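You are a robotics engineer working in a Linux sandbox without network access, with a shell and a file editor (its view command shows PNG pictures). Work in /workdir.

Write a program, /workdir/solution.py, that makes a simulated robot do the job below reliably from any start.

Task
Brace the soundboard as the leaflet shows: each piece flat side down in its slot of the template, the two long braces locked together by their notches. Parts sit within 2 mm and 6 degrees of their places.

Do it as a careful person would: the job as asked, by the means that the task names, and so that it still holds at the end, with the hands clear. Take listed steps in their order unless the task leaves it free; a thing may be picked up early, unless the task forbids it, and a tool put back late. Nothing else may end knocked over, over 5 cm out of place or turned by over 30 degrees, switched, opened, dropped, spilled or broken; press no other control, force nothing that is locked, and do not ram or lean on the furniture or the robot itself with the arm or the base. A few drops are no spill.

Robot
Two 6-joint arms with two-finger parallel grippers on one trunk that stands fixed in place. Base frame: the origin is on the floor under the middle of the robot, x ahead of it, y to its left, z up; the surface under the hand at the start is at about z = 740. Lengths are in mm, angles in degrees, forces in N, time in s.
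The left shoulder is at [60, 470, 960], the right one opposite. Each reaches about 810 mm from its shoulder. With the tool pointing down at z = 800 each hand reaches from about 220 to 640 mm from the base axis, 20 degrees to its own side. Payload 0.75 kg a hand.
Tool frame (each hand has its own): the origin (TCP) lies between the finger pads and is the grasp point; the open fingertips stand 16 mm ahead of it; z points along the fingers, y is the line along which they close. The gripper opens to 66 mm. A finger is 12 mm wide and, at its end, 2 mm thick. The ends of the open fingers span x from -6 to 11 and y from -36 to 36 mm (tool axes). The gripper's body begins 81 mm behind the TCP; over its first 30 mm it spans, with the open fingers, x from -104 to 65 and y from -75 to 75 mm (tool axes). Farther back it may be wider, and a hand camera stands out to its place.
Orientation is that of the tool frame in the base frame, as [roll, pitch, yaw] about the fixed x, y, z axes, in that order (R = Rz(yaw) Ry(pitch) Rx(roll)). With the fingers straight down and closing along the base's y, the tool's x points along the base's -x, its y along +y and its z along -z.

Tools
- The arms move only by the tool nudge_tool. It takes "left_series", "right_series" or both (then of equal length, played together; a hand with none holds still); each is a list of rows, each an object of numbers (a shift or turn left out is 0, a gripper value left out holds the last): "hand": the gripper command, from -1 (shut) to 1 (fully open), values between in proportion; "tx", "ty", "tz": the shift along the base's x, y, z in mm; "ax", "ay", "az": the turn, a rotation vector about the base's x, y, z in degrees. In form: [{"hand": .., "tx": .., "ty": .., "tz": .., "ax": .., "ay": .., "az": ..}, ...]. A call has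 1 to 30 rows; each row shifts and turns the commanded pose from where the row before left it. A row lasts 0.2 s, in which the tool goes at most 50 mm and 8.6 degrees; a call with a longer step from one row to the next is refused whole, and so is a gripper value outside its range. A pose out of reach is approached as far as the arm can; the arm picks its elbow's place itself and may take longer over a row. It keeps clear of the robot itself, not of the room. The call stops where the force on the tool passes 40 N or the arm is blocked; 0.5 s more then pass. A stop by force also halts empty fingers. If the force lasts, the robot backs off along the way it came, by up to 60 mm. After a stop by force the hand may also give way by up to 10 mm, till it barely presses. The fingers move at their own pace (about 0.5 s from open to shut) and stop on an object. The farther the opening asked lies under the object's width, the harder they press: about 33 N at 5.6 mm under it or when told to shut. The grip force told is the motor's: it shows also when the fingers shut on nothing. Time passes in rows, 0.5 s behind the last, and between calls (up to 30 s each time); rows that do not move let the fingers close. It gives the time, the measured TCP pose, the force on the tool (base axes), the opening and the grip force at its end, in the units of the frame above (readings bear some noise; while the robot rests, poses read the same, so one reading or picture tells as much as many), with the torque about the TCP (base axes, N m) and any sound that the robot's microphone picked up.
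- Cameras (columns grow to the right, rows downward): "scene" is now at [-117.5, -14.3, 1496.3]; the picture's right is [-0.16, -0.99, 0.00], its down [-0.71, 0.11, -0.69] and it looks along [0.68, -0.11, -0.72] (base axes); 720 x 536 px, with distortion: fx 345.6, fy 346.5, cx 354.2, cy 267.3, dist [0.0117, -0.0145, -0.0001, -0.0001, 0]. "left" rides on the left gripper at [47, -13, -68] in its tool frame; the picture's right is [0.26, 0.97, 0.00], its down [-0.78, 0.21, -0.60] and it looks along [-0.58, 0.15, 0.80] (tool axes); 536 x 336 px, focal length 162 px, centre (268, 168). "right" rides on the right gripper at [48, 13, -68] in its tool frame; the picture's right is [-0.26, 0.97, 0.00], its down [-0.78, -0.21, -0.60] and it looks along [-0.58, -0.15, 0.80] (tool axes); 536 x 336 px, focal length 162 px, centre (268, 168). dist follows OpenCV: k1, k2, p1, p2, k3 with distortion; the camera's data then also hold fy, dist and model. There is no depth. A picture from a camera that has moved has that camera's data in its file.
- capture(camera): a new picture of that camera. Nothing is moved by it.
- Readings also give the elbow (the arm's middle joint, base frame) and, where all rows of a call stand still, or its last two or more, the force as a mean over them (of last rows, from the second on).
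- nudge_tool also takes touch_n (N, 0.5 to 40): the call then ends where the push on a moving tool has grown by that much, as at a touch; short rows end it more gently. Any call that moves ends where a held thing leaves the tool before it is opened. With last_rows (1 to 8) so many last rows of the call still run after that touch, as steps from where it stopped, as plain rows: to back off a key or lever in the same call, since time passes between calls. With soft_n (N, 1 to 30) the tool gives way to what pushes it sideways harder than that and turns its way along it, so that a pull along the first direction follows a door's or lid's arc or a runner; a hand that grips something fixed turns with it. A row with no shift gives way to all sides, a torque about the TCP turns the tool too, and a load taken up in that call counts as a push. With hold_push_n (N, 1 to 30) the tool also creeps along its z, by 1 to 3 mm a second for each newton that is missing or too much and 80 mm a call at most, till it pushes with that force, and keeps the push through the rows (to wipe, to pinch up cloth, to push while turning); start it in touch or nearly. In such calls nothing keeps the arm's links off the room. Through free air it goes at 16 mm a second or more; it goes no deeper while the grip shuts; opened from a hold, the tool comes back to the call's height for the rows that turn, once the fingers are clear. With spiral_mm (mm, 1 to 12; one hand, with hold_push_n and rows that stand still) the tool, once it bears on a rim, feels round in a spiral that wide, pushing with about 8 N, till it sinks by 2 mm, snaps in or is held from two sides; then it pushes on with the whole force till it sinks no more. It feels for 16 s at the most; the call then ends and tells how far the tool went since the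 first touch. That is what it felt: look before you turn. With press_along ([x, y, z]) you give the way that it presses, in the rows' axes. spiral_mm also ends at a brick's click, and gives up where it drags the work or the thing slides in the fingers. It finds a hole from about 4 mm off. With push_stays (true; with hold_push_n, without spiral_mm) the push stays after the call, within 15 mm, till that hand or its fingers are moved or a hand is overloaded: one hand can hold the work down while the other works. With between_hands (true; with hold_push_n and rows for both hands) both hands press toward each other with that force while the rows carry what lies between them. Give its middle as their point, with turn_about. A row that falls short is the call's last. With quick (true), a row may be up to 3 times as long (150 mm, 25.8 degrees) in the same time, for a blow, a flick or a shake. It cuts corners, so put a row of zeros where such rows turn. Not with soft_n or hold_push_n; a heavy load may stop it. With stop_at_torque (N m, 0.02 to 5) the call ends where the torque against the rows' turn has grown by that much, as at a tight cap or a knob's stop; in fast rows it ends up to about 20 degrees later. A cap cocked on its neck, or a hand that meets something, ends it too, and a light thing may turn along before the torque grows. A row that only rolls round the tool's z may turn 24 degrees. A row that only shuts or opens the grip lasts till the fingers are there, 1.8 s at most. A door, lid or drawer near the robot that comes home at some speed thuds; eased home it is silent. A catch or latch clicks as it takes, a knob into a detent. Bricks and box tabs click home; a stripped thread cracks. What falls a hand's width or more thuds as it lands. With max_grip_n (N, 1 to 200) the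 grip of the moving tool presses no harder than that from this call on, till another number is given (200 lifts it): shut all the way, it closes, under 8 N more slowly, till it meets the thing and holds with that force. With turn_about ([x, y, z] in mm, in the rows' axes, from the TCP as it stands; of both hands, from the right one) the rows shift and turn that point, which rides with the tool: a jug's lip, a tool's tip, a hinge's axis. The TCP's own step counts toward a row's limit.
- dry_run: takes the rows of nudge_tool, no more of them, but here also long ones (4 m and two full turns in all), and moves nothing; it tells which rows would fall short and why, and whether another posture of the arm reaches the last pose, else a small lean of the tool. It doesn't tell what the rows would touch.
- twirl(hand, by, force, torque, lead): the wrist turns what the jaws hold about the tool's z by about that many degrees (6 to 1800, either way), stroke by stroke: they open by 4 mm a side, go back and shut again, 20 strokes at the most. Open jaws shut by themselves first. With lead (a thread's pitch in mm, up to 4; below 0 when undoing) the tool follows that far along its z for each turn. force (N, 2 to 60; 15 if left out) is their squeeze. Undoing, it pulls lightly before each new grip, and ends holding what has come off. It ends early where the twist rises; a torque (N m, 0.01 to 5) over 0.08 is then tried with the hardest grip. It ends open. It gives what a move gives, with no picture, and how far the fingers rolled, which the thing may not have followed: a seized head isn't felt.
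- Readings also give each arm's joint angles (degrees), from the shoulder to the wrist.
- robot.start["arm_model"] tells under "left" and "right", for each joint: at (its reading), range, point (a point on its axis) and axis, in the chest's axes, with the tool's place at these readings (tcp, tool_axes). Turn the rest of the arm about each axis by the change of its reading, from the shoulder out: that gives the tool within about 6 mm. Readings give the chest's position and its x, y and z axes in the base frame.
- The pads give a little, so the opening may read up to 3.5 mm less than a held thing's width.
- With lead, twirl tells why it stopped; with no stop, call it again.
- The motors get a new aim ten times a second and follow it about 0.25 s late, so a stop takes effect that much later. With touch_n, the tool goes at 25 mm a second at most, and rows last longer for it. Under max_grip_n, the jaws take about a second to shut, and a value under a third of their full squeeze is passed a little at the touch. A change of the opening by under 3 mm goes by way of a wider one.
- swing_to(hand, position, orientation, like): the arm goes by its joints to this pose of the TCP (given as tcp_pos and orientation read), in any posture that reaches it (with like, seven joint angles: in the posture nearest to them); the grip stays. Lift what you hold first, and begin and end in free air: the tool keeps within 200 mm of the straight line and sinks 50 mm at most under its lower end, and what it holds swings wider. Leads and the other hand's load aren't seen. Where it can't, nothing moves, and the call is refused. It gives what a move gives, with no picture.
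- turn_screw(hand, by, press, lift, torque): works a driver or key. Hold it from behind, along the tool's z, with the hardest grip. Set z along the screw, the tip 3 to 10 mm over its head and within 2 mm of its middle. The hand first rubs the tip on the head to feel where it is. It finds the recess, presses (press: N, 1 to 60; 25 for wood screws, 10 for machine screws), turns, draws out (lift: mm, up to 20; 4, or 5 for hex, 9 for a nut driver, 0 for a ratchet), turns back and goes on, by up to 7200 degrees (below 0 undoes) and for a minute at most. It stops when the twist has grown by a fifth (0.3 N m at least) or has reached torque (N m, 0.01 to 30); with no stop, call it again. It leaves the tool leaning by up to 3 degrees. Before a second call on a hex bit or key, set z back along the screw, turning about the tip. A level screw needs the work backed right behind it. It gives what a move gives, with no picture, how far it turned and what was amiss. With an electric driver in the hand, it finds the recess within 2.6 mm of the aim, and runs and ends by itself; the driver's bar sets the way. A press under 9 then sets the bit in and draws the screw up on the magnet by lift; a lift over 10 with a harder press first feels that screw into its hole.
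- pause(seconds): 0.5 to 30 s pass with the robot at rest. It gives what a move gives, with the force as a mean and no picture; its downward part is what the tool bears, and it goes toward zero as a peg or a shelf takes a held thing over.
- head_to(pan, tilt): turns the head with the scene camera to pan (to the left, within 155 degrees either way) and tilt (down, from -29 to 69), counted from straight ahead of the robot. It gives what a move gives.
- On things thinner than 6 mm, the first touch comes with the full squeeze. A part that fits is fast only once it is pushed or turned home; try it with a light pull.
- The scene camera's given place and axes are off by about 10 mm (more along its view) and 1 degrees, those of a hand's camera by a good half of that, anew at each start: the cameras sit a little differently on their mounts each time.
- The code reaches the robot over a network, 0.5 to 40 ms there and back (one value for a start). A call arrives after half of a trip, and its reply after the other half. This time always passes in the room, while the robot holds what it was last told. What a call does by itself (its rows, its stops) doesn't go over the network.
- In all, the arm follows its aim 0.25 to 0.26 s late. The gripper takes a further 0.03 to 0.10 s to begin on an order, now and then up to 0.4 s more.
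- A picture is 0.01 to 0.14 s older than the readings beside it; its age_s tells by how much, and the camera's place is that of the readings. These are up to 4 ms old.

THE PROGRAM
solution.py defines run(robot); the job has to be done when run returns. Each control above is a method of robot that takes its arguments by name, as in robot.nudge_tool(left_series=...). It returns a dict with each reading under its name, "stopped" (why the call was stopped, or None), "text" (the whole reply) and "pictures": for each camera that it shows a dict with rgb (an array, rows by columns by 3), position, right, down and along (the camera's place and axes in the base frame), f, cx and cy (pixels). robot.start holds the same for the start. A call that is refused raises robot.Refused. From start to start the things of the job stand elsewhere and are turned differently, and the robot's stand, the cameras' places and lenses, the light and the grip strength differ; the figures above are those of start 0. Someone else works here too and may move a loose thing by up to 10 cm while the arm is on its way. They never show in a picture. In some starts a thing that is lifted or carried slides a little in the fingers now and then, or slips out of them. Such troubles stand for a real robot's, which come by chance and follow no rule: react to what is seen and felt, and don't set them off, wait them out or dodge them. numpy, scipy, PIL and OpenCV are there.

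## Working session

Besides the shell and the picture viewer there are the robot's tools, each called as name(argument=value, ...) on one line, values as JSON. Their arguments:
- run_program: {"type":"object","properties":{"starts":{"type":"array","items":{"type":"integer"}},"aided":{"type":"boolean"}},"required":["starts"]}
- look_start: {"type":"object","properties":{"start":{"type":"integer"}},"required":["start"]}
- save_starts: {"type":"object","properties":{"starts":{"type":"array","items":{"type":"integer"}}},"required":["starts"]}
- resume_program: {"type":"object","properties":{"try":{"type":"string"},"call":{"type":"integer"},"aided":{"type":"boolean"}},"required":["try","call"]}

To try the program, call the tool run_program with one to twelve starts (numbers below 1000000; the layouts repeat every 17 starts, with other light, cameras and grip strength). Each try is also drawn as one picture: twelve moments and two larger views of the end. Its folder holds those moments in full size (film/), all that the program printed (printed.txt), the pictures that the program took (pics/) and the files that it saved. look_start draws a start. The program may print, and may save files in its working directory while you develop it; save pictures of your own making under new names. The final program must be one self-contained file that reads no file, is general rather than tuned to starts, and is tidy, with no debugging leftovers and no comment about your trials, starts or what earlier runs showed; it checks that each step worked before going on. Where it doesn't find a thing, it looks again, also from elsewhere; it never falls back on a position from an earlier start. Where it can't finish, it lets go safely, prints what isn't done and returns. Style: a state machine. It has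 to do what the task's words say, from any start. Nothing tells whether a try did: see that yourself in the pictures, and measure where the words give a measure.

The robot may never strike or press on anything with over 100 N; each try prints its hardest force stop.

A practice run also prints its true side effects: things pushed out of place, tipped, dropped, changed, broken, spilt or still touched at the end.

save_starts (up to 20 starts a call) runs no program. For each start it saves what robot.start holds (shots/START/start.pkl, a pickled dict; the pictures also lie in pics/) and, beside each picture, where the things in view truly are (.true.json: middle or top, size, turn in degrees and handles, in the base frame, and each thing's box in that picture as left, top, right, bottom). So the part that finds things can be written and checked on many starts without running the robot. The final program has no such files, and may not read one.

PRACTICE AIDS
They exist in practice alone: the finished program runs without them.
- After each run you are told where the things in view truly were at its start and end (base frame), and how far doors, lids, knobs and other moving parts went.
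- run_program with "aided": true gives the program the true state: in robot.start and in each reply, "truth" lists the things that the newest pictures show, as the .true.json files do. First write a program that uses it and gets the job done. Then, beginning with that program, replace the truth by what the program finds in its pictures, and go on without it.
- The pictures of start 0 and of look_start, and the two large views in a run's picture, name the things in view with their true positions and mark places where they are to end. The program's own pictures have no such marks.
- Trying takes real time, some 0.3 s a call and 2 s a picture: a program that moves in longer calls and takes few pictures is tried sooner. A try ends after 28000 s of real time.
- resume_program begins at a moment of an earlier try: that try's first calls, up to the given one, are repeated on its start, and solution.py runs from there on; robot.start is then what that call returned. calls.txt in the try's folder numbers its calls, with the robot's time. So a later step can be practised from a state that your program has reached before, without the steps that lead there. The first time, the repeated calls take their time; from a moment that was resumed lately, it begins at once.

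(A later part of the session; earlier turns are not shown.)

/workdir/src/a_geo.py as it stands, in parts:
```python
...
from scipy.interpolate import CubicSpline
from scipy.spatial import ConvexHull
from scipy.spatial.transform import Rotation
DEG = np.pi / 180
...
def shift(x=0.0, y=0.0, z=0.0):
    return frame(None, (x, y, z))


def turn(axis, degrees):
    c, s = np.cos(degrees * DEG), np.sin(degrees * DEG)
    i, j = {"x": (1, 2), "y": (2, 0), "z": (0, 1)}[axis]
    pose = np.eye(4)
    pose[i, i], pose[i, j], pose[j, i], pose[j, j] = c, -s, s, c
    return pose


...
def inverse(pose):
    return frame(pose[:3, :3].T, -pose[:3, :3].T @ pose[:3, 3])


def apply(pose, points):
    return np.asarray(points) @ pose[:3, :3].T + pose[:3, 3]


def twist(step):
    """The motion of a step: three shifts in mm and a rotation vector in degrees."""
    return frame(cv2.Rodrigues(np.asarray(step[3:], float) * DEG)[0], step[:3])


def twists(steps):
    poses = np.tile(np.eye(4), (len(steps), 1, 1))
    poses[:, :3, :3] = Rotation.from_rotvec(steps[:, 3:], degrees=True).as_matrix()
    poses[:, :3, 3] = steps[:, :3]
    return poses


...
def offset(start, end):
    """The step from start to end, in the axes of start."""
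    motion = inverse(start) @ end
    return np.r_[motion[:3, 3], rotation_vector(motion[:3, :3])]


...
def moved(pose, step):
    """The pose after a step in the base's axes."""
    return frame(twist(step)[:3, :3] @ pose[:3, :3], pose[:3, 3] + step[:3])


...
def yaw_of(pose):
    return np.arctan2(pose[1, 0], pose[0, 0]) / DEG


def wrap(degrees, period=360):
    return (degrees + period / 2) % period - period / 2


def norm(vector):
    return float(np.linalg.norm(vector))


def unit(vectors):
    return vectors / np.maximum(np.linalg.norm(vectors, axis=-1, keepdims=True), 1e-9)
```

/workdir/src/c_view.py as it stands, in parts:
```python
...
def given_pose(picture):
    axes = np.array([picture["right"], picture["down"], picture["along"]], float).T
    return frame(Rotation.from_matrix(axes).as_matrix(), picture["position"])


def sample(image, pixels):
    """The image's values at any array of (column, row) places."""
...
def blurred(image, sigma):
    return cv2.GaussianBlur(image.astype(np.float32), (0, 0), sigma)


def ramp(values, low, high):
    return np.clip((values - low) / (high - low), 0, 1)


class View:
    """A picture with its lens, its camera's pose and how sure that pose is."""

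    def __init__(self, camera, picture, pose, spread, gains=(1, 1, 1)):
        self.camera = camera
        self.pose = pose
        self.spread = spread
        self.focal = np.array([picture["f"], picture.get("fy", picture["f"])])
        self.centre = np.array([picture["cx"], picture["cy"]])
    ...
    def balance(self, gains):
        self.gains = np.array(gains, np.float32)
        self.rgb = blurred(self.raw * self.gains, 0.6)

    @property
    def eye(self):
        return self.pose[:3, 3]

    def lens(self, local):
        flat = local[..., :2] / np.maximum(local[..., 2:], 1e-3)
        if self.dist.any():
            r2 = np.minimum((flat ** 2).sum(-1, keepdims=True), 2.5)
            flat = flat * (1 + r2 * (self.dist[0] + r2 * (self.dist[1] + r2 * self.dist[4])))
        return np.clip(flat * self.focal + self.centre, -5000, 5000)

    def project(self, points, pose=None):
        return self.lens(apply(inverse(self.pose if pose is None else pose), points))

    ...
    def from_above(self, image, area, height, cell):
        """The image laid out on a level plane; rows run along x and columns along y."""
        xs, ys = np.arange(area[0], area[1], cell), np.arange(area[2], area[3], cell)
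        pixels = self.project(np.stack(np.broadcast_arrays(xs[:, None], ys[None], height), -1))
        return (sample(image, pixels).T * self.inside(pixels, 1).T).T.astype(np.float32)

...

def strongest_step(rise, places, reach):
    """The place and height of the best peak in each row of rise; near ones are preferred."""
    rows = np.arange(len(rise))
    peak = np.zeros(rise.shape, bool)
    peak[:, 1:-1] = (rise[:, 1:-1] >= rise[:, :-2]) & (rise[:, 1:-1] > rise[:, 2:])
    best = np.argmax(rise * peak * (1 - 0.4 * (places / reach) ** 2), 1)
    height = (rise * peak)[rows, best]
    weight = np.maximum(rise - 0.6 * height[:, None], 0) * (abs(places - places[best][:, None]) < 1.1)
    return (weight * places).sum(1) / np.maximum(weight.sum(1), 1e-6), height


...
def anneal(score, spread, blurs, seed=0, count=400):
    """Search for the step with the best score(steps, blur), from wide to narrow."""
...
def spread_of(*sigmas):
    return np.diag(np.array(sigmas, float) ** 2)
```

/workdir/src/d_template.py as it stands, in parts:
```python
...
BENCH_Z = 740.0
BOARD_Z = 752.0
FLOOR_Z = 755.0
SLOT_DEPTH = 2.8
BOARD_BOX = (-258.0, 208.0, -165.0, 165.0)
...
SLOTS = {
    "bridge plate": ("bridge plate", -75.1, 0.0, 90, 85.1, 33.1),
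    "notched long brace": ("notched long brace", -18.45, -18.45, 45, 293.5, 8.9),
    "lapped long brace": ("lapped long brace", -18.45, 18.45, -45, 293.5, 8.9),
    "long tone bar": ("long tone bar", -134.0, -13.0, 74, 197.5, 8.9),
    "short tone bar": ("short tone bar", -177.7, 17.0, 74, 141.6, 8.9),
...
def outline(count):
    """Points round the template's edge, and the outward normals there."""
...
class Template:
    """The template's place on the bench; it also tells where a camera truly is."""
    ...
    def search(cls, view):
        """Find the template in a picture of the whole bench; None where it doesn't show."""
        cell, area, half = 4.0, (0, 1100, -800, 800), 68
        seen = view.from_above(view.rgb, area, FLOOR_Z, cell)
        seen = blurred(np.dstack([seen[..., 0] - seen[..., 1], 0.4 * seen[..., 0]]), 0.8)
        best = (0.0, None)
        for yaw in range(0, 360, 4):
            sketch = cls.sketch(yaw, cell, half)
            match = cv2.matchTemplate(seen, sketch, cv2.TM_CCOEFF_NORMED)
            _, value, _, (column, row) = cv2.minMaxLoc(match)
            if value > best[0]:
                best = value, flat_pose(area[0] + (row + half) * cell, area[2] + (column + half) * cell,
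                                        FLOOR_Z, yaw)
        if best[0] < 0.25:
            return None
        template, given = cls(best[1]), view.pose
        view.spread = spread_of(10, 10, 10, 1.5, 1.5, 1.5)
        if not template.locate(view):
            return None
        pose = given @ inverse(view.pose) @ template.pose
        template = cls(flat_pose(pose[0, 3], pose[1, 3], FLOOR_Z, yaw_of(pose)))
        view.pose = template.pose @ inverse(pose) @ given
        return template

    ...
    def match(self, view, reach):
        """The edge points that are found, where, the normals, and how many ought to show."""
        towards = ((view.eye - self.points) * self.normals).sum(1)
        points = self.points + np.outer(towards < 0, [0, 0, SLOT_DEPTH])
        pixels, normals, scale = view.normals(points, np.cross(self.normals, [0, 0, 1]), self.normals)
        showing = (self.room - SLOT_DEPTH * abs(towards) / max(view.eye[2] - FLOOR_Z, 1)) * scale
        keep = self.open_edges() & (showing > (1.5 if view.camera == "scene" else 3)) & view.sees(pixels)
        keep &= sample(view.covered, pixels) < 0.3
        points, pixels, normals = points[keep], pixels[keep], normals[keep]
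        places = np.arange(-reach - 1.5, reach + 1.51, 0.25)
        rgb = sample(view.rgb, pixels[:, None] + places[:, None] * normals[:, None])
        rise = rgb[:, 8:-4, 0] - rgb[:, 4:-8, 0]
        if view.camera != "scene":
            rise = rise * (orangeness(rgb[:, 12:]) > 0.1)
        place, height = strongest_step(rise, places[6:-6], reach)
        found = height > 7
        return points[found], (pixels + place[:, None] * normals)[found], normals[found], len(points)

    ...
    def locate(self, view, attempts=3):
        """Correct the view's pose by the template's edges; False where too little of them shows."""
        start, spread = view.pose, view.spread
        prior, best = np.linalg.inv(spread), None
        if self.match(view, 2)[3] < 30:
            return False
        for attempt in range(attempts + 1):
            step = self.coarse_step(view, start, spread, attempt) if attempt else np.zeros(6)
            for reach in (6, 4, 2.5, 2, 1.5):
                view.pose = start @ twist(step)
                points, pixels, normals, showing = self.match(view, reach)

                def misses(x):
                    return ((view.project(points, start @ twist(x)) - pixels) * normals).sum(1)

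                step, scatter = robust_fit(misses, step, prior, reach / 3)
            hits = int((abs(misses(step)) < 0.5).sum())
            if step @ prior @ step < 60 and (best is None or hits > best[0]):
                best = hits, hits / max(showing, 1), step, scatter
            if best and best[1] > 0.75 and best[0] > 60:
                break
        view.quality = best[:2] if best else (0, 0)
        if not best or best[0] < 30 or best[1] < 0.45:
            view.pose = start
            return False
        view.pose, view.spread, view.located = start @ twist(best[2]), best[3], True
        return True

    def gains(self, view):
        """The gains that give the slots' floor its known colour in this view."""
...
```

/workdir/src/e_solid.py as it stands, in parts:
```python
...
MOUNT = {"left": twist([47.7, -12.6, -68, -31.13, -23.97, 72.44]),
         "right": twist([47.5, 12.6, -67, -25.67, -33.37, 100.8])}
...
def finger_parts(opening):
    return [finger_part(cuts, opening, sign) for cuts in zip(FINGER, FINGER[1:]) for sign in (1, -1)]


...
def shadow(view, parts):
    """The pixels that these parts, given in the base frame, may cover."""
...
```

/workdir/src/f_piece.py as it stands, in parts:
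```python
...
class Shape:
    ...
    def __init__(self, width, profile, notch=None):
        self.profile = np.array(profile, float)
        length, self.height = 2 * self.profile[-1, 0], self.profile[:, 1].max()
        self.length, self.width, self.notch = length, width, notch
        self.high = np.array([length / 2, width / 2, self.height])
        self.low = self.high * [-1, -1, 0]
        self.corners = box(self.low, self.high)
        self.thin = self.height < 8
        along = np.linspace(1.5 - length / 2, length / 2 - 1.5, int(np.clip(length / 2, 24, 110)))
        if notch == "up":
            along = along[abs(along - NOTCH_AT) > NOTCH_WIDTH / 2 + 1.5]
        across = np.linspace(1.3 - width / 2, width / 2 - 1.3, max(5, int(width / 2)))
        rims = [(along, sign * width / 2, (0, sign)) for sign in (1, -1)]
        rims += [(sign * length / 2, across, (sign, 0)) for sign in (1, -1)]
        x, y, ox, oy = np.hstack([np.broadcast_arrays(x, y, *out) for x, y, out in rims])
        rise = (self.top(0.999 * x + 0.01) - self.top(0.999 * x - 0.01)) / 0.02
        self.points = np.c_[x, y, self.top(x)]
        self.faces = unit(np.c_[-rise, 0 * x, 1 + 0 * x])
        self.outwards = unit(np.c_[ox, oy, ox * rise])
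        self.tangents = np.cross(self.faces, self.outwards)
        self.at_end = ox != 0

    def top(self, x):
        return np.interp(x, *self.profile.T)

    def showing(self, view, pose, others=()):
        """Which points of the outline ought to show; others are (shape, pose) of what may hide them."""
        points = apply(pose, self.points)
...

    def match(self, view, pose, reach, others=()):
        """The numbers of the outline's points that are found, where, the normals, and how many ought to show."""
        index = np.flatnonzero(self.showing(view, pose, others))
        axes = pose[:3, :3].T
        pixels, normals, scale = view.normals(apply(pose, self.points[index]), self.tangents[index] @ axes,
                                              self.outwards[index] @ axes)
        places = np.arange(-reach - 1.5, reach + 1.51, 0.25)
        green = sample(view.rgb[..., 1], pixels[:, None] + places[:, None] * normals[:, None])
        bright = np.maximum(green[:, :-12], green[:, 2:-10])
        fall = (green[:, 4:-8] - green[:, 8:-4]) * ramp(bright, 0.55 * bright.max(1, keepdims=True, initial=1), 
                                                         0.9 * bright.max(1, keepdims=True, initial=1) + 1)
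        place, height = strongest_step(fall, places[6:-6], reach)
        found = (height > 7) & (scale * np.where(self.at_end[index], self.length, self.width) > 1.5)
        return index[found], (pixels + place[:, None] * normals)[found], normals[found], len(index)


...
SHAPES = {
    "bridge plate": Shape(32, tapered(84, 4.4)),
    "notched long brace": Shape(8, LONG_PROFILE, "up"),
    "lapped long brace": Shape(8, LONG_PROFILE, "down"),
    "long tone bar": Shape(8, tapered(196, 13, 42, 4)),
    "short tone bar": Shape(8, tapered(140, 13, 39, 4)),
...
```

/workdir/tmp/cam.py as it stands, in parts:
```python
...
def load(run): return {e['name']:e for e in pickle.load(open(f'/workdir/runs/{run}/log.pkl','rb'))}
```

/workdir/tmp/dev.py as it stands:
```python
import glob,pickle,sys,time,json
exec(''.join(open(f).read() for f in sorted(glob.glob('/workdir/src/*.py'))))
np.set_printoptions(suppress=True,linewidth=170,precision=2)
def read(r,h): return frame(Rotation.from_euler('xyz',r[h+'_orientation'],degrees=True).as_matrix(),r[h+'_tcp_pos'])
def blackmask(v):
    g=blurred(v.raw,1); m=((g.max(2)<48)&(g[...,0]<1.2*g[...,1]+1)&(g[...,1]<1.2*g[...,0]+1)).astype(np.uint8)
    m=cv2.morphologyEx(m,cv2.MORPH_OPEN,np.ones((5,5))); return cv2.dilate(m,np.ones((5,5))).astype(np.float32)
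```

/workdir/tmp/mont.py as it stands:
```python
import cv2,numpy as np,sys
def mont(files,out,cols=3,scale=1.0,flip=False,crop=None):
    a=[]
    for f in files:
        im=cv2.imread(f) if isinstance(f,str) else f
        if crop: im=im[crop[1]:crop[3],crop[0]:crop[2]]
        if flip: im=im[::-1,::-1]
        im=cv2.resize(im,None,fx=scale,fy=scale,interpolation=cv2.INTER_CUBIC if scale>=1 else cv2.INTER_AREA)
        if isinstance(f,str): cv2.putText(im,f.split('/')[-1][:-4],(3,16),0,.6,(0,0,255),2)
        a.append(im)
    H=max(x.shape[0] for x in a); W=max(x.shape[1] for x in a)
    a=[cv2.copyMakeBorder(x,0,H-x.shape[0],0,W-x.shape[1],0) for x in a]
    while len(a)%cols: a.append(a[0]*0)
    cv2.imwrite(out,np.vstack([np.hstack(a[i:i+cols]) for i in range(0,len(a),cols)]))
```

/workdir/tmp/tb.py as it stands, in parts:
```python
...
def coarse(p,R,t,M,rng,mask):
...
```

View /workdir/tmp/v.png

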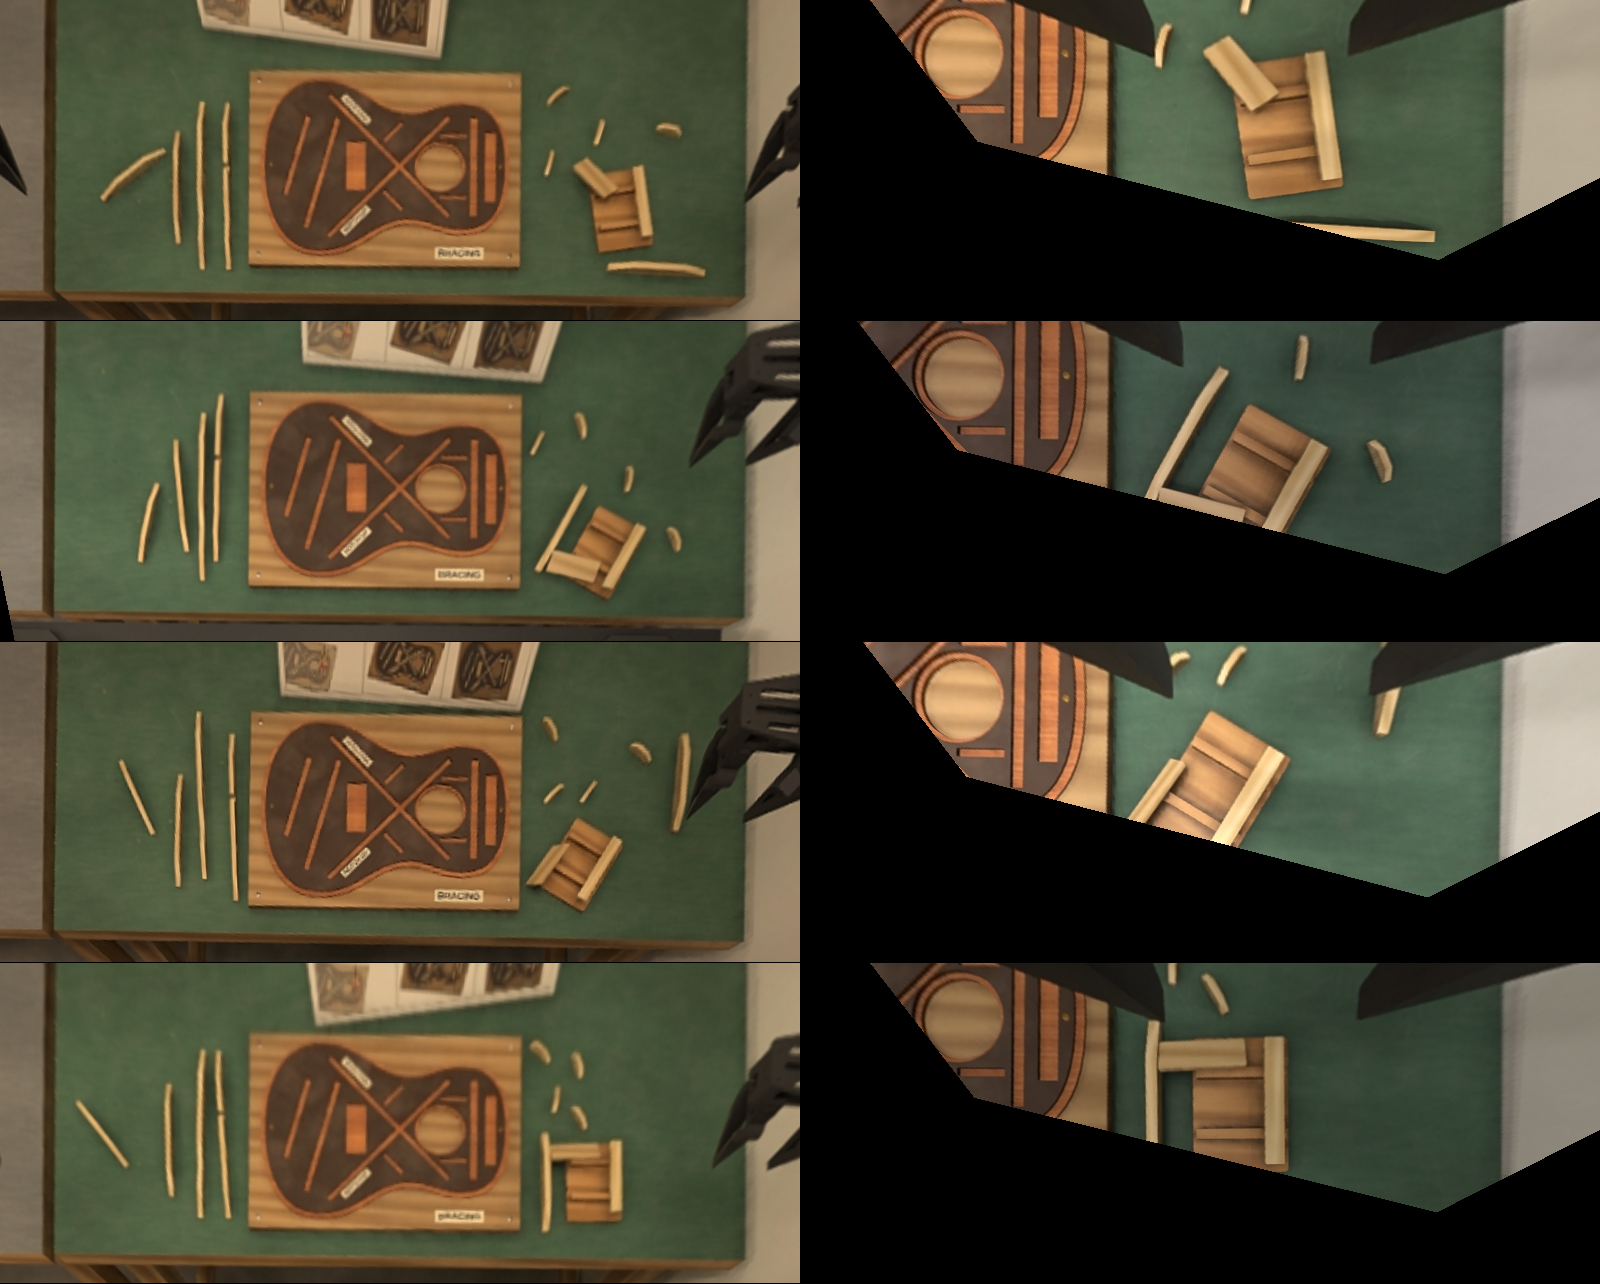

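```bash
cd /workdir
python - <<'E'
s=open('src/f_piece.py').read()
s=s.replace('''        self.at_end = ox != 0
''','''        self.at_end = ox != 0
        # For the coarse search: two to four stretches of each side, and the two ends
        stretches = 4 if length > 150 else 2
        group = np.where(self.at_end, 2 * stretches + (ox > 0), (x / length + 0.5) * stretches // 1 + stretches * (oy > 0))
        self.coarse = np.array([np.flatnonzero(group == g)[np.linspace(0, (group == g).sum() - 1, 5).round().astype(int)]
                                for g in range(2 * stretches + 2)])
''')
s=s.replace('''    def match(self''','''    def contrast(self, view, poses, blur=0.0):
        """For each pose and each stretch of the outline: how far it is paler inside than out, and how much shows."""
        index = self.coarse.ravel()
        step = max(1.3, (1.4 + blur) * norm(poses[0, :3, 3] - view.eye) / view.focal[0])
        inward = np.minimum(step, np.where(self.at_end, 6, self.width / 2))[index, None]
        points = np.vstack([self.points[index] - inward * self.outwards[index],
                            self.points[index] + (step + 0.5) * self.outwards[index]])
        local = inverse(view.pose) @ poses
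        pixels = view.lens(points @ local[:, :3, :3].transpose(0, 2, 1) + local[:, None, :3, 3])
        pale, woody, seen = sample(view.layers(blur), pixels).reshape(len(poses), 2, -1, 3).transpose(3, 1, 0, 2)
        rays = unit(local[:, :3, 3])
        facing = -(rays[:, :, None] * local[:, :3, :3]).sum(1) @ self.faces[index].T
        shows = seen.min(0) * ramp(facing, 0.05, 0.25)
        value = np.tanh((pale[0] - pale[1]) / 0.3)
        value = np.minimum(value, value * woody[0]) * shows
        return [part.reshape(len(poses), -1, 5).mean(2) for part in (value, shows)]

    def merit(self, views, poses, blur=0.0):
        """How well each pose explains the views, from below 0 up to 1."""
        value, shows = np.sum([self.contrast(view, poses, blur) for view in views], axis=0)
        stretches = (value + 0.3 * 0.25) / (shows + 0.25)
        return 0.7 * stretches.mean(1) + 0.3 * stretches.min(1)

    def match(self''')
s+='''def candidates(shape, view, area, level, count=6):
    """Likely poses, with their merits, of a piece that lies within an area; level(x, y) is what it lies on."""
    cell = 2.0
    xs, ys = np.meshgrid(np.arange(area[0], area[1], cell), np.arange(area[2], area[3], cell), indexing="ij")
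    zs = level(xs, ys)
    pale, woody, seen = sample(view.layers(0), view.project(np.stack([xs, ys, zs + shape.height], -1))).transpose(2, 0, 1)
    raised_ = (pale - ndimage.minimum_filter(blurred(pale, 1), int(shape.width / cell) + 9) > 0.3) & (woody > 0.5)
    likely = raised_ & (seen > 0.5) & (ndimage.maximum_filter(pale, 5) - pale < 0.2)
    free = (raised_ | (seen < 0.5)).astype(np.float32)
    rows, columns = np.nonzero(likely)
    poses = []
    for yaw in np.arange(0, 360 if shape.notch else 180, min(8, 400 / shape.length)):
        along = np.linspace(-0.42, 0.42, 9)[:, None] * shape.length / cell * [np.sin(yaw * DEG), np.cos(yaw * DEG)]
        keep = sample(cv2.dilate(free, np.ones((3, 3))), np.c_[columns, rows][:, None] + 0.5 + along).mean(1) > 0.85
        batch = np.tile(turn("z", yaw), (keep.sum(), 1, 1))
        batch[:, :3, 3] = np.c_[xs[likely], ys[likely], zs[likely]][keep]
        poses.append(batch)
    poses = np.concatenate(poses)
    merits = np.concatenate([shape.merit([view], poses[i:i + 4000]) for i in range(0, len(poses), 4000)] + [[]])
    found = []
    while len(found) < count and len(poses) and merits.max() > 0.1:
        best = poses[np.argmax(merits)]
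        pose, merit = settle(shape, [view], best, spread_of(2, 1.5, 0.01, 0.01, 0.01, 200 / shape.length), (0, 0, 0, 0))
        found.append((merit, pose))
        apart = (abs(apply(inverse(best), poses[:, :3, 3])) > shape.high + [0, 6, 99]).any(1)
        poses, merits = poses[apart], merits[apart]
    return sorted(found, key=lambda entry: -entry[0])


def settle(shape, views, pose, spread, blurs=(3, 3, 2, 2, 1, 1, 0, 0, 0), seed=0):
    """The best pose about a given one, and its merit. The spread is in the piece's own axes."""
    step = anneal(lambda steps, blur: shape.merit(views, pose @ twists(steps), blur), spread, blurs, seed)
    pose = pose @ twist(step)
    return pose, float(shape.merit(views, pose[None])[0])


class Fit:
    """A piece's pose fitted to the edges in some views, whose own poses may give a little."""

    def __init__(self, shape, views, start, prior, spread, others=(), reaches=(3, 2, 1.5, 1.5)):
        self.shape, self.pose, self.views = shape, start, [copy.copy(view) for view in views]
        size = 6 + 7 * len(views)
        known = block_diag(np.linalg.inv(spread), *[block_diag(np.linalg.inv(view.spread), 25) for view in views])
        swell = np.zeros(len(views))
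        for reach in reaches:
            matches = [shape.match(view, self.pose, reach, others) for view in self.views]
            for _ in range(2):
                misses, slopes = zip(*[self.misses(i, *match[:3], swell[i], size) for i, match in enumerate(matches)])
                miss, slope = np.concatenate(misses), np.vstack(slopes)
                weight = 1 / (1 + (3 * miss / reach) ** 2) ** 2 / 0.4 ** 2
                state = np.concatenate([offset(prior, self.pose)] + [
                    np.r_[offset(given.pose, view.pose), s] for given, view, s in zip(views, self.views, swell)])
                scatter = np.linalg.inv((slope.T * weight) @ slope + known)
                step = -scatter @ (slope.T @ (weight * miss) + known @ state)
                self.pose = self.pose @ twist(step[:6])
                for view, part in zip(self.views, step[6:].reshape(-1, 7)):
                    view.pose = view.pose @ twist(part[:6])
                swell += step[12::7]
        self.spread = scatter[:6, :6]
        self.strain = float(state @ known @ state)
        self.hits = [match[0][abs(miss) < 0.6] for match, miss in zip(matches, misses)]
        self.shown = [match[3] for match in matches]
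        self.share = sum(map(len, self.hits)) / max(sum(self.shown), 10)

    def misses(self, number, index, pixels, normals, swell, size):
        view = self.views[number]
        points = apply(self.pose, self.shape.points[index])
        miss = ((view.project(points) - pixels) * normals).sum(1)
        pull = np.stack([((view.project(points + 0.01 * axis) - pixels) * normals).sum(1) - miss
                         for axis in np.eye(3)], -1) / 0.01
        slope = np.zeros((len(index), size))
        for first, pose, sign in ((0, self.pose, 1), (6 + 7 * number, view.pose, -1)):
            slope[:, first:first + 3] = sign * pull @ pose[:3, :3]
            slope[:, first + 3:first + 6] = sign * DEG * np.cross(points - pose[:3, 3], pull) @ pose[:3, :3]
        slope[:, 12 + 7 * number] = 1
        return miss + swell, slope


'''
open('src/f_piece.py','w').write(s)
s=open('src/c_view.py').read()
s=s.replace('''        self.rgb = blurred(self.raw * self.gains, 0.6)
''','''        self.rgb = blurred(self.raw * self.gains, 0.6)
        self.blurs = {}

    def layers(self, blur):
        """For each pixel: how pale it is, how much like fresh wood, and whether the robot leaves it free."""
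        if blur not in self.blurs:
            red, green, blue = (blurred(self.rgb, blur) if blur else self.rgb).transpose(2, 0, 1) + 5
            woody = ramp(red / green, 0.85, 1.0) * ramp(red / green, 1.62, 1.42) * ramp(blue / red, 0.9, 0.78)
            seen = np.pad(1 - self.hidden[2:-2, 2:-2], 2)
            self.blurs[blur] = np.dstack([np.log(green + blue), woody, seen]).astype(np.float32)
        return self.blurs[blur]
''')
open('src/c_view.py','w').write(s)
s=open('src/a_geo.py').read()
s=s.replace("from scipy.spatial import Conv","from scipy.linalg import block_diag\nfrom scipy.spatial import Conv")
open('src/a_geo.py','w').write(s)
E
cat > tmp/t16.py <<'E'
from dev import *
TP=pickle.load(open('TP.pkl','rb'))
for s in (6,7,10,14,0,2,9,13):
    if s in (6,7,10,14):
        e=pickle.load(open(f'../runs/009_start{s}/log.pkl','rb'))[0]; v=View('scene',e['pic'],e['pose'],None); T=Template(e['T'])
    else:
        p=pickle.load(open(f'../shots/{s}/start.pkl','rb'))['pictures']['scene']; v=View('scene',p,given_pose(p),None); T=Template.search(v)
    v.balance(T.gains(v)); o=T.pose[:3,3]
    tr=json.load(open(f'../shots/{s}/pics/000_scene.true.json'))['things']; t0=time.time(); print('start',s)
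    for k,sh in SHAPES.items():
        if s not in (6,7,10,14) and ('long' in k or 'tone' in k) or 'lapped' in k: continue
        def level(x,y):
            p=apply(inverse(T.pose),np.stack([x,y,0*x],-1)); on=(p[...,0]>BOARD_BOX[0])&(p[...,0]<BOARD_BOX[1])&(abs(p[...,1])<165)
            return np.where(on,757.8,748 if sh.thin else 740)
        C=candidates(sh,v,(o[0]-220,o[0]+290,o[1]-600,o[1]+600),level)
        out=[]
        for m,P in C:
            d=[(norm(P[:2,3]-t['centre'][:2]),t) for t in tr if t['name']==k or 'long brace' in k and 'long brace' in t['name']]; d,t=min(d,key=lambda a:a[0])
            out.append('%.2f'%m+('*(%d,%d)'%(d,wrap(yaw_of(P)-t['yaw'],360 if sh.notch else 180)) if d<25 else '[%d %d]'%tuple(P[:2,3]-o[:2]) if m>.5 else ''))
        print('  ',k,*out)
    print('  t',round(time.time()-t0,1))
E
cd tmp; python t16.py
```

```text
start 6
   bridge plate 0.68[-158 -102] 0.52*(7,11) 0.51[239 -62] 0.49 0.47 0.46
   notched long brace 0.80*(9,0) 0.77*(8,0) 0.33 0.30 0.30 0.25
   long tone bar 0.74*(8,0) 0.66[-69 302] 0.65[-71 347] 0.60[27 348] 0.56[27 302] 0.49
   short tone bar 0.81*(9,-1) 0.67[-101 347] 0.66[-50 390] 0.65[53 347] 0.62[-98 301] 0.59[-27 347]
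   finger brace 0.77[42 305] 0.77[-146 300] 0.76*(6,-1) 0.76[-103 389] 0.76[11 390] 0.75[17 446]
   flat neck brace 0.82*(9,-1) 0.48 0.47 0.46 0.45 0.44
   thick cross bar 0.83*(4,-1) 0.66[-81 300] 0.64[-88 345] 0.61[0 454] 0.61[-3 346] 0.58[-35 387]
  t 14.3
start 7
   bridge plate 0.68[-157 -100] 0.68*(10,0) 0.51[238 -115] 0.50 0.48 0.48
   notched long brace 0.80*(12,179) 0.78*(12,179) 0.33 0.26 0.25 0.24
   long tone bar 0.77*(12,0) 0.64[-53 345] 0.63[-18 319] 0.62[43 344] 0.57[75 317] 0.49
   short tone bar 0.80*(11,0) 0.61[-82 346] 0.61[71 345] 0.61[-48 320] 0.59[-31 380] 0.53[-44 -295]
   finger brace 0.76*(7,0) 0.76[-99 451] 0.75*(8,0) 0.73[-96 321] 0.73[-44 440] 0.72[-128 346]
   flat neck brace 0.82*(12,0) 0.53[-150 -313] 0.49 0.45 0.45 0.43
   thick cross bar 0.79*(8,0) 0.71[-31 320] 0.62[-67 344] 0.58[84 315] 0.58[-16 381] 0.56[29 344]
  t 14.4
start 10
   bridge plate 0.69[-159 -99] 0.53[221 -73] 0.50 0.49 0.47 0.46
   notched long brace 0.81*(9,179) 0.81*(6,0) 0.39 0.38 0.35 0.33
   long tone bar 0.79*(8,0) 0.63[-11 345] 0.61[81 348] 0.58[-50 290] 0.55[44 292] 0.49
   short tone bar 0.80*(10,-1) 0.65[-53 387] 0.63[286 206] 0.62[111 350] 0.61[69 -498] 0.61[-78 289]
   finger brace 0.80*(7,0) 0.75[61 294] 0.75[-103 388] 0.74*(5,0) 0.73[86 72] 0.73[-127 287]
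   flat neck brace 0.83*(6,-1) 0.57[69 -495] 0.51[184 -154] 0.45 0.45 0.44
   thick cross bar 0.81*(8,-1) 0.65[-62 289] 0.62[-27 343] 0.59[-40 385] 0.58[52 291] 0.57[62 347]
  t 20.0
start 14
   bridge plate 0.68[-159 -102] 0.53[259 -130] 0.50 0.50 0.46 0.45*(10,-9)
   notched long brace 0.76*(19,0) 0.75*(17,179) 0.35 0.34 0.33 0.26
   long tone bar 0.77*(19,0) 0.65[-43 306] 0.65[-43 348] 0.60[55 312] 0.57[50 346] 0.49
   short tone bar 0.75*(19,0) 0.65[-73 349] 0.62[-34 403] 0.61[79 346] 0.60[-33 308] 0.57[-69 -258]
   finger brace 0.77[-83 401] 0.76[68 315] 0.75[-120 348] 0.74*(12,0) 0.71[98 84] 0.68[-106 80]
   flat neck brace 0.83*(17,0) 0.53[-160 -144] 0.52[237 -207] 0.50[-119 -255] 0.45 0.43
   thick cross bar 0.79*(12,0) 0.64[-56 306] 0.63[-61 347] 0.61[-24 401] 0.59[20 346] 0.55[59 312]
  t 11.1
start 0
   bridge plate 0.74*(7,0) 0.69[-158 -100] 0.61[241 -49] 0.52[256 -140] 0.50[114 243] 0.50
   finger brace 0.79[-57 495] 0.77[109 295] 0.76[-2 483] 0.75[36 474] 0.74[-149 420] 0.73[-41 374]
   flat neck brace 0.80*(11,0) 0.56[150 130] 0.53[242 -64] 0.53[-160 -142] 0.52[24 475] 0.49
   thick cross bar 0.81*(8,0) 0.73[-14 307] 0.70[7 479] 0.60[18 369] 0.59[100 293] 0.58[117 364]
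  t 10.4
start 2
   bridge plate 0.74*(16,1) 0.71[-157 -102] 0.57[199 157] 0.54[207 2] 0.53[236 -106] 0.51[278 92]
   finger brace 0.79*(14,0) 0.77[52 292] 0.76[-82 386] 0.73[83 71] 0.72[0 290] 0.71[-134 283]
   flat neck brace 0.84*(10,0) 0.55[148 156] 0.55[213 -15] 0.53[-157 -145] 0.51[207 -186] 0.49
   thick cross bar 0.82*(13,0) 0.68[-68 285] 0.63[-21 388] 0.59[-78 331] 0.58[17 340] 0.58[49 289]
  t 13.6
start 9
   bridge plate 0.68[-157 -101] 0.64*(9,0) 0.53[229 -90] 0.53[256 -141] 0.51[244 -234] 0.50
   finger brace 0.75[60 297] 0.74[256 13] 0.73[-151 402] 0.72[-128 305] 0.68[-159 -247] 0.68[-105 79]
   flat neck brace 0.83*(11,0) 0.69[292 130] 0.56[-129 -251] 0.52[-159 -144] 0.51[236 -223] 0.50
   thick cross bar 0.71[-64 302] 0.69*(5,0) 0.60[-31 336] 0.59[-91 385] 0.58[46 294] 0.53[276 134]
  t 9.2
start 13
   bridge plate 0.69[-157 -102] 0.58*(7,2) 0.53[277 9] 0.52[283 -554] 0.51[231 121] 0.49
   finger brace 0.77[-105 480] 0.75*(10,4) 0.74[-161 332] 0.72[-140 286] 0.72[-109 576] 0.70[-106 79]
   flat neck brace 0.84*(16,0) 0.56[290 -567] 0.54[248 -69] 0.50[264 -572] 0.50 0.44
   thick cross bar 0.72*(6,0) 0.60[-97 332] 0.58[19 375] 0.57[21 332] 0.57[-80 291] 0.53[35 300]
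  t 8.8
```

```bash
cd /workdir && python - <<'E'
s=open('src/c_view.py').read()
a=s.index('class View:'); b=s.index('def strongest_step')
s=s[:a]+'''class Camera:
    """A lens at a pose. The robot hides some of its pixels, and pieces cover some more."""

    def __init__(self, picture, pose):
        self.pose = pose
        self.focal = np.array([picture["f"], picture.get("fy", picture["f"])])
        self.centre = np.array([picture["cx"], picture["cy"]])
        self.dist = np.array(picture.get("dist", np.zeros(5)), float)
        self.size = np.array(np.shape(picture["rgb"])[1::-1])
        self.hidden = self.covered = np.zeros(self.size[::-1], np.float32)

    @property
    def eye(self):
        return self.pose[:3, 3]

    def lens(self, local):
        flat = local[..., :2] / np.maximum(local[..., 2:], 1e-3)
        if self.dist.any():
            r2 = np.minimum((flat ** 2).sum(-1, keepdims=True), 2.5)
            flat = flat * (1 + r2 * (self.dist[0] + r2 * (self.dist[1] + r2 * self.dist[4])))
        return np.clip(flat * self.focal + self.centre, -5000, 5000)

    def project(self, points, pose=None):
        return self.lens(apply(inverse(self.pose if pose is None else pose), points))

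    def sees(self, pixels):
        return ((pixels > 3) & (pixels < self.size - 3)).all(-1) & (sample(self.hidden, pixels) < 0.3)

    def normals(self, points, tangents, across):
        """Pixels of edge points, the edges' normals there, and pixels per mm along across."""
        pixels = self.project(points)
        along = unit(self.project(points + 0.05 * tangents) - pixels)
        normals = np.stack([along[:, 1], -along[:, 0]], -1)
        scale = ((self.project(points + 0.05 * across) - pixels) * normals).sum(1) / 0.05
        return pixels, normals * np.where(scale < 0, -1, 1)[:, None], abs(scale)

    def slopes(self, points, normals, pose):
        """How far points move along their normals in the picture for a step of a pose that carries them."""
        pixels = self.project(points)
        pull = np.stack([((self.project(points + 0.01 * axis) - pixels) * normals).sum(1) / 0.01
                         for axis in np.eye(3)], -1)
        return np.c_[pull @ pose[:3, :3], DEG * np.cross(points - pose[:3, 3], pull) @ pose[:3, :3]]


class View(Camera):
    """A picture, with how sure its camera's pose is."""

    def __init__(self, name, picture, pose, spread, gains=(1, 1, 1)):
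        super().__init__(picture, pose)
        self.name, self.spread, self.located = name, spread, False
        self.raw = np.asarray(picture["rgb"], np.float32)[..., :3]
        self.balance(gains)

    def balance(self, gains):
        self.rgb = blurred(self.raw * np.array(gains, np.float32), 0.6)
        self.blurs = {}

    def layers(self, blur):
        """For each pixel: how pale it is, how much like fresh wood, and whether the robot leaves it free."""
        if blur not in self.blurs:
            red, green, blue = (blurred(self.rgb, blur) if blur else self.rgb).transpose(2, 0, 1) + 5
            woody = ramp(red / green, 0.85, 1.0) * ramp(red / green, 1.62, 1.42) * ramp(blue / red, 0.9, 0.78)
            seen = np.pad(1 - self.hidden[2:-2, 2:-2], 2)
            self.blurs[blur] = np.dstack([np.log(green + blue), woody, seen]).astype(np.float32)
        return self.blurs[blur]


'''+s[b:]
s=s.replace('''def ramp(''','''def lattice(area, cell):
    return np.meshgrid(np.arange(area[0], area[1], cell), np.arange(area[2], area[3], cell), indexing="ij")


def ramp(''')
open('src/c_view.py','w').write(s)
s=open('src/d_template.py').read()
s=s.replace("view.camera","view.name")
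s=s.replace('''        seen = view.from_above(view.rgb, area, FLOOR_Z, cell)
''','''        xs, ys = lattice(area, cell)
        pixels = view.project(np.dstack([xs, ys, 0 * xs + FLOOR_Z]))
        seen = sample(view.rgb, pixels) * view.sees(pixels)[..., None]
''')
s=s.replace("        view.quality = best[:2] if best else (0, 0)\n","")
open('src/d_template.py','w').write(s)

s=open('src/f_piece.py').read()
a=s.index('def candidates('); b=s.index('def settle(')
s=s[:a]+'''def candidates(shape, views, places, stances, count):
    """Likely poses of a piece, best first, with their merits. Its middle is over one of the places."""
    view, poses = views[0], []
    pale, woody, seen = view.layers(0).transpose(2, 0, 1)
    across = 2 * int((shape.width + 16) * view.focal[0] / norm(places.mean(0) - view.eye)) + 3
    standing_out = (pale - cv2.erode(blurred(pale, 1), np.ones((across, across))) > 0.3) & (woody > 0.4)
    possible = cv2.dilate((standing_out | (seen < 0.5)).astype(np.float32), np.ones((2, 2)))
    spine = np.linspace(-0.42, 0.42, 9) * shape.length
    spine = np.c_[spine, 0 * spine, shape.top(spine)]
    for stance in stances:
        middles = places[sample(possible, view.project(places + [0, 0, apply(stance, spine[4])[2]])) > 0.5]
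        for yaw in np.arange(0, 360 if shape.notch else 180, min(8, 400 / shape.length)):
            turned = turn("z", yaw) @ stance
            keep = sample(possible, view.project(middles[:, None] + apply(turned, spine))).mean(1) > 0.85
            poses.append(np.tile(turned, (keep.sum(), 1, 1)))
            poses[-1][:, :3, 3] += middles[keep]
    poses = np.concatenate(poses)
    blur = 2 if len(stances) > 2 else 0
    merits = np.concatenate([shape.merit(views, poses[i:i + 4000], blur) for i in range(0, len(poses), 4000)] + [[]])
    found = []
    while len(found) < count and len(poses) and merits.max() > 0.1:
        best = poses[np.argmax(merits)]
        free = 1.0 if blur else 0.002
        spread = spread_of(2, 1.5, 3 * free, 8 * free, 5 * free, 200 / shape.length)
        found.append(settle(shape, views, best, spread, (2, 2, 1, 1, 1, 0, 0, 0) if blur else (0, 0, 0, 0)))
        near = inverse(best) @ poses
        apart = (abs(near[:, :2, 3]) > [0.3 * shape.length, 8]).any(1) | (abs(near[:, 1, 1]) < 0.94)
        poses, merits = poses[apart], merits[apart]
    return sorted(found, key=lambda entry: -entry[1])


'''+s[b:]
a=s.index("        pull = np.stack([((view.project(points + 0.01")
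s=s[:a]+'''        slope = np.zeros((len(index), size))
        slope[:, :6] = view.slopes(points, normals, self.pose)
        slope[:, 6 + 7 * number:12 + 7 * number] = -view.slopes(points, normals, view.pose)
        slope[:, 12 + 7 * number] = 1
        return miss + swell, slope


'''
s=s.replace("return 0.7 * stretches.mean(1) + 0.3 * stretches.min(1)","return 0.6 * stretches.mean(1) + 0.4 * stretches.min(1)")
s=s.replace("self.points[index] + (step + 0.5) * self.outwards[index]])","self.points[index] + (step + 0.5) * self.outwards[index]])")
open('src/f_piece.py','w').write(s)
E
cat > src/h_bench.py <<'E'
# ----------------------------------------------------------------------------
# The bench: what stands on it, and how high
# ----------------------------------------------------------------------------

REST_HEIGHT = 14.0
TALL = 1200.0


class Ground:
    """A map of heights about the template. What no view shows as bare bench counts as a low thing."""

    CELL = 2.0

    def __init__(self, template, scene):
        x, y = template.pose[:2, 3]
        self.area = (x - 400, x + 440, y - 800, y + 800)
        self.xs, self.ys = lattice(self.area, self.CELL)
        self.bare, seen = self.shows_bench(scene)
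        local = apply(inverse(template.pose), self.points(0))
        self.board = self.within(local, BOARD_BOX, 1)
        wide = ndimage.binary_opening(self.bare, iterations=4)
        near, left, right = self.xs[wide].min(), self.ys[wide].max(), self.ys[wide].min()
        self.bench = (self.xs > near) & (self.ys < left) & (self.ys > right)
        self.fixed = np.where(self.board, BOARD_Z, BENCH_Z)
        self.fixed[self.painted(apply(template.pose, outline(90)[0]))] = FLOOR_Z + SLOT_DEPTH
        things = ndimage.binary_opening(self.bench & seen & ~self.bare & ~self.within(local, BOARD_BOX, 12), iterations=6)
        labels = ndimage.label(things)[0]
        self.upright = things & np.isin(labels, labels[-30:])
        self.fixed[self.upright | (self.ys < right - 25)] = TALL
        self.fixed[self.ys > left + 60] = BENCH_Z + 120

    def points(self, z):
        return np.dstack([self.xs, self.ys, 0 * self.xs + z])

    @staticmethod
    def within(points, area, margin):
        x, y = points[..., 0], points[..., 1]
        return (x > area[0] - margin) & (x < area[1] + margin) & (y > area[2] - margin) & (y < area[3] + margin)

    def shows_bench(self, view):
        pixels = view.project(self.points(BENCH_Z + 3))
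        seen, rgb = view.sees(pixels), sample(view.rgb, pixels)
        return seen & (rgb[..., 0] + 2 < 0.9 * rgb[..., 1]), seen

    def carve(self, view):
        self.bare |= self.shows_bench(view)[0] & (np.hypot(self.xs - view.eye[0], self.ys - view.eye[1]) < 250)

    def cells(self, points):
        cells = np.round((points[..., :2] - [self.area[0], self.area[2]]) / self.CELL).astype(int)
        return tuple(np.clip(cells[..., axis], 0, self.xs.shape[axis] - 1) for axis in (0, 1))

    def painted(self, corners):
        mask = np.zeros(self.xs.shape, np.uint8)
        cv2.fillPoly(mask, [np.int32(np.stack(self.cells(corners)[::-1], -1))], 1)
        return mask > 0

    def heights(self, standing, without=None):
        """The heights with these pieces, as (shape, pose), and less the one that is to be moved."""
        heights = np.where(self.bench & ~self.bare & ~self.board, np.maximum(self.fixed, BENCH_Z + REST_HEIGHT), self.fixed)
        if without:
            cells = self.cells(apply(without[1], without[0].skin * [1.03, 1 + 6 / without[0].width, 1]))
            heights[cells] = self.fixed[cells]
        for shape, pose in standing:
            points = apply(pose, shape.skin)
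            np.maximum.at(heights, self.cells(points), points[:, 2])
        return Relief(self, heights)


class Relief:
    def __init__(self, ground, heights):
        self.ground, self.heights = ground, heights
        self.widened = ndimage.maximum_filter(heights, 11)

    def clearance(self, points, wide=False):
        """How far the lowest of these points is above what is under it, or with wide, near it."""
        return float((points[:, 2] - (self.widened if wide else self.heights)[self.ground.cells(points)]).min())


def stances(kind):
    """How a piece may lie on the bench or, if it is thin, on the rest."""
    if kind == "flat neck brace":
        return [np.eye(4), shift(z=REST_HEIGHT)]
    if kind != "bridge plate":
        return [np.eye(4)]
    return ([shift(z=z) for z in (0, 6, REST_HEIGHT)] + [shift(z=10) @ turn("y", tilt) for tilt in (-14, 14)]
            + [shift(z=abs(tilt) / 4) @ turn("x", tilt) for tilt in (-45, -22, 22, 45)])


def survey(ground, scene, kinds, places):
    """Poses and merits of the pieces of these kinds. Long ones go first, and leave their places to no other."""
    found = []
    for kind in sorted(set(kinds), key=lambda kind: -SHAPES[kind].length * (not SHAPES[kind].thin or kind[0] == "f")):
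        shape, wanted = SHAPES[kind], kinds.count(kind)
        for pose, merit in candidates(shape, [scene], places, stances(kind)[:2], wanted + 2) if len(places) else []:
            if wanted and merit > 0.45 and (abs(apply(inverse(pose), places)[:, :2]) < 4).all(1).any():
                found.append((kind, pose, merit))
                places = places[(abs(apply(inverse(pose), places)[:, :2]) > shape.high[:2] + 7).any(1)]
                wanted -= 1
    return found


E
python - <<'E'
s=open('/workdir/src/f_piece.py').read()
s=s.replace('''        self.thin = self.height < 8
''','''        self.thin = self.height < 8
        x, y = np.reshape(np.meshgrid(np.linspace(-0.5, 0.5, int(length)) * length,
                                      np.linspace(-0.5, 0.5, int(width) + 6) * width), (2, -1))
        self.skin = np.c_[x, y, self.top(x)]
''')
open('/workdir/src/f_piece.py','w').write(s)
E
cat > tmp/t16.py <<'E'
from dev import *
from mont import mont
ims=[]
for s in (6,7,10,14):
    L=pickle.load(open(f'../runs/009_start{s}/log.pkl','rb')); e=L[0]; v=View('scene',e['pic'],e['pose'],spread_of(.5,.5,.5,.05,.05,.05)); T=Template(e['T'])
    v.balance(T.gains(v)); o=T.pose[:3,3]
    tr=json.load(open(f'../shots/{s}/pics/000_scene.true.json'))['things']; t0=time.time()
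    G=Ground(T,v); pl=G.points(BENCH_Z)[G.bench&~G.board&~ndimage.binary_dilation(G.upright,iterations=3)&ndimage.binary_dilation(~G.bare,iterations=6)]
    F=survey(G,v,[x[0] for x in SLOTS.values()],pl); out=[]
    for k,P,m in F:
        d=[(norm(P[:2,3]-t['centre'][:2]),t) for t in tr if t['name']==k or 'long brace' in k and 'long brace' in t['name']]; d,t=min(d,key=lambda a:a[0])
        out.append('%s %.2f(%d,%d)'%(k[:6],m,d,wrap(yaw_of(P)-t['yaw'],360 if SHAPES[k].notch else 180)))
    print(s,round(time.time()-t0,1),*out)
    HV=[]
    for k in L:
        if k['cam']=='right':
            w=View('right',k['pic'],k['pose'],k['spread']); w.hidden=shadow(w,[apply(k['pose']@inverse(MOUNT['right']@twist(L[-1]['error'][9:])),p) for p in finger_parts(k['opening'])]); HV.append(w)
    HV=HV[-5:]
    for w in HV: G.carve(w)
    t0=time.time(); pl2=G.points(BENCH_Z)[::2,::2][(G.bench&~G.board&~G.bare&(G.ys<o[1])&~G.upright)[::2,::2]]
    sh=SHAPES['bridge plate']; t=[t for t in tr if t['name']=='bridge plate'][0]
    VV=[HV[1],HV[2],HV[4],v]
    for P,m in candidates(sh,VV,pl2,stances('bridge plate'),4):
        f=Fit(sh,VV[:3],P,P,spread_of(3,3,3,5,5,5)); c=apply(f.pose,[0,0,2.2])
        print('   plate %.2f'%m,(c-t['centre']).round(1),round(wrap(yaw_of(f.pose)-t['yaw'],180)),'tilt',round(np.arccos(f.pose[2,2])/DEG,1),t['tilt'],'share %.2f'%f.share,f.shown,round(f.strain,1))
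    print('   t',round(time.time()-t0,1))
    H=G.heights([(SHAPES[k],P) for k,P,m in F]).heights
    ims.append(cv2.applyColorMap(np.uint8(np.clip((H-738)*9,0,255)),cv2.COLORMAP_JET)[::-1,::-1][30:-60])
mont(ims,'v.png',cols=2)
E
cd tmp; python t16.py
```

```text
6 14.8 lapped 0.79(9,0) notche 0.76(8,0) long t 0.72(8,0) thick  0.83(4,0) short  0.81(9,-1) flat n 0.82(17,-1) finger 0.76(6,-1) finger 0.67(7,5) finger 0.64(8,2) finger 0.58(3,3) bridge 0.56(12,6)
   plate 0.83 [-0.7 -5.9  0. ] -1 tilt 12.5 12 share 0.97 [63, 115, 93] 1.9
   plate 0.83 [-0.7 -5.9  0.1] -1 tilt 12.5 12 share 0.97 [63, 115, 93] 1.9
   plate 0.82 [-0.7 -5.9  0.1] -1 tilt 12.5 12 share 0.97 [63, 115, 93] 1.9
   plate 0.39 [-55.3 -88.   -5.3] -28 tilt 28.9 12 share 0.67 [26, 103, 51] 30.1
   t 14.4
7 20.9 lapped 0.79(12,179) notche 0.77(12,179) long t 0.75(12,0) thick  0.78(8,0) short  0.79(11,0) flat n 0.82(7,0) finger 0.76(7,0) finger 0.74(8,1) finger 0.71(9,1) finger 0.64(10,-2) bridge 0.67(16,0)
   plate 0.57 [ 80.  -88.   -0.6] -15 tilt 44.9 18 share 0.58 [0, 97, 99] 0.8
   plate 0.46 [4.6 0.4 3.7] -15 tilt 50.7 18 share 0.00 [0, 0, 0] 0.0
   plate 0.45 [ 79.7 -85.6  -8.5] -15 tilt 14.2 18 share 0.67 [2, 99, 101] 8.1
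   plate 0.44 [ 48.  -69.5  -0. ] -16 tilt 43.3 18 share 0.36 [0, 71, 113] 2.2
   t 12.7
10 27.9 lapped 0.81(9,179) notche 0.80(6,0) long t 0.78(8,0) thick  0.81(8,-1) short  0.80(10,-1) flat n 0.83(5,-1) finger 0.80(7,0) finger 0.75(6,-2) finger 0.72(5,0) finger 0.69(6,0) bridge 0.47(94,-84)
   plate 0.77 [-2.7 -7.   5.3] -3 tilt 43.7 47 share 0.91 [0, 0, 116] 8.3
   plate 0.48 [ 50.9 -86.   -6. ] -86 tilt 4.9 47 share 0.73 [16, 89, 116] 6.6
   plate 0.36 [ -6.3 -96.7  -3.8] 4 tilt 64.2 47 share 0.67 [0, 0, 101] 8.8
   plate 0.30 [ 49.8 -86.8  -2. ] 88 tilt 28.0 47 share 0.17 [14, 92, 116] 2.8
   t 16.7
14 16.2 lapped 0.74(19,0) notche 0.74(18,179) long t 0.75(19,0) thick  0.78(12,0) short  0.74(19,0) flat n 0.83(11,0) finger 0.74(12,0) finger 0.66(12,1) finger 0.65(12,-2) finger 0.64(11,4)
   plate 0.58 [ 8.8 -5.7 -1.2] -1 tilt 15.7 17 share 0.99 [0, 85, 109] 4.0
   plate 0.51 [ 8.5  1.4 -0.5] 0 tilt 18.6 17 share 0.68 [0, 83, 101] 10.7
   plate 0.38 [ 8.   2.  -0.4] -1 tilt 5.6 17 share 0.63 [0, 70, 105] 8.7
   plate 0.33 [7.  5.1 2.8] -14 tilt 4.2 17 share 0.24 [0, 73, 103] 1.0
   t 13.2
```

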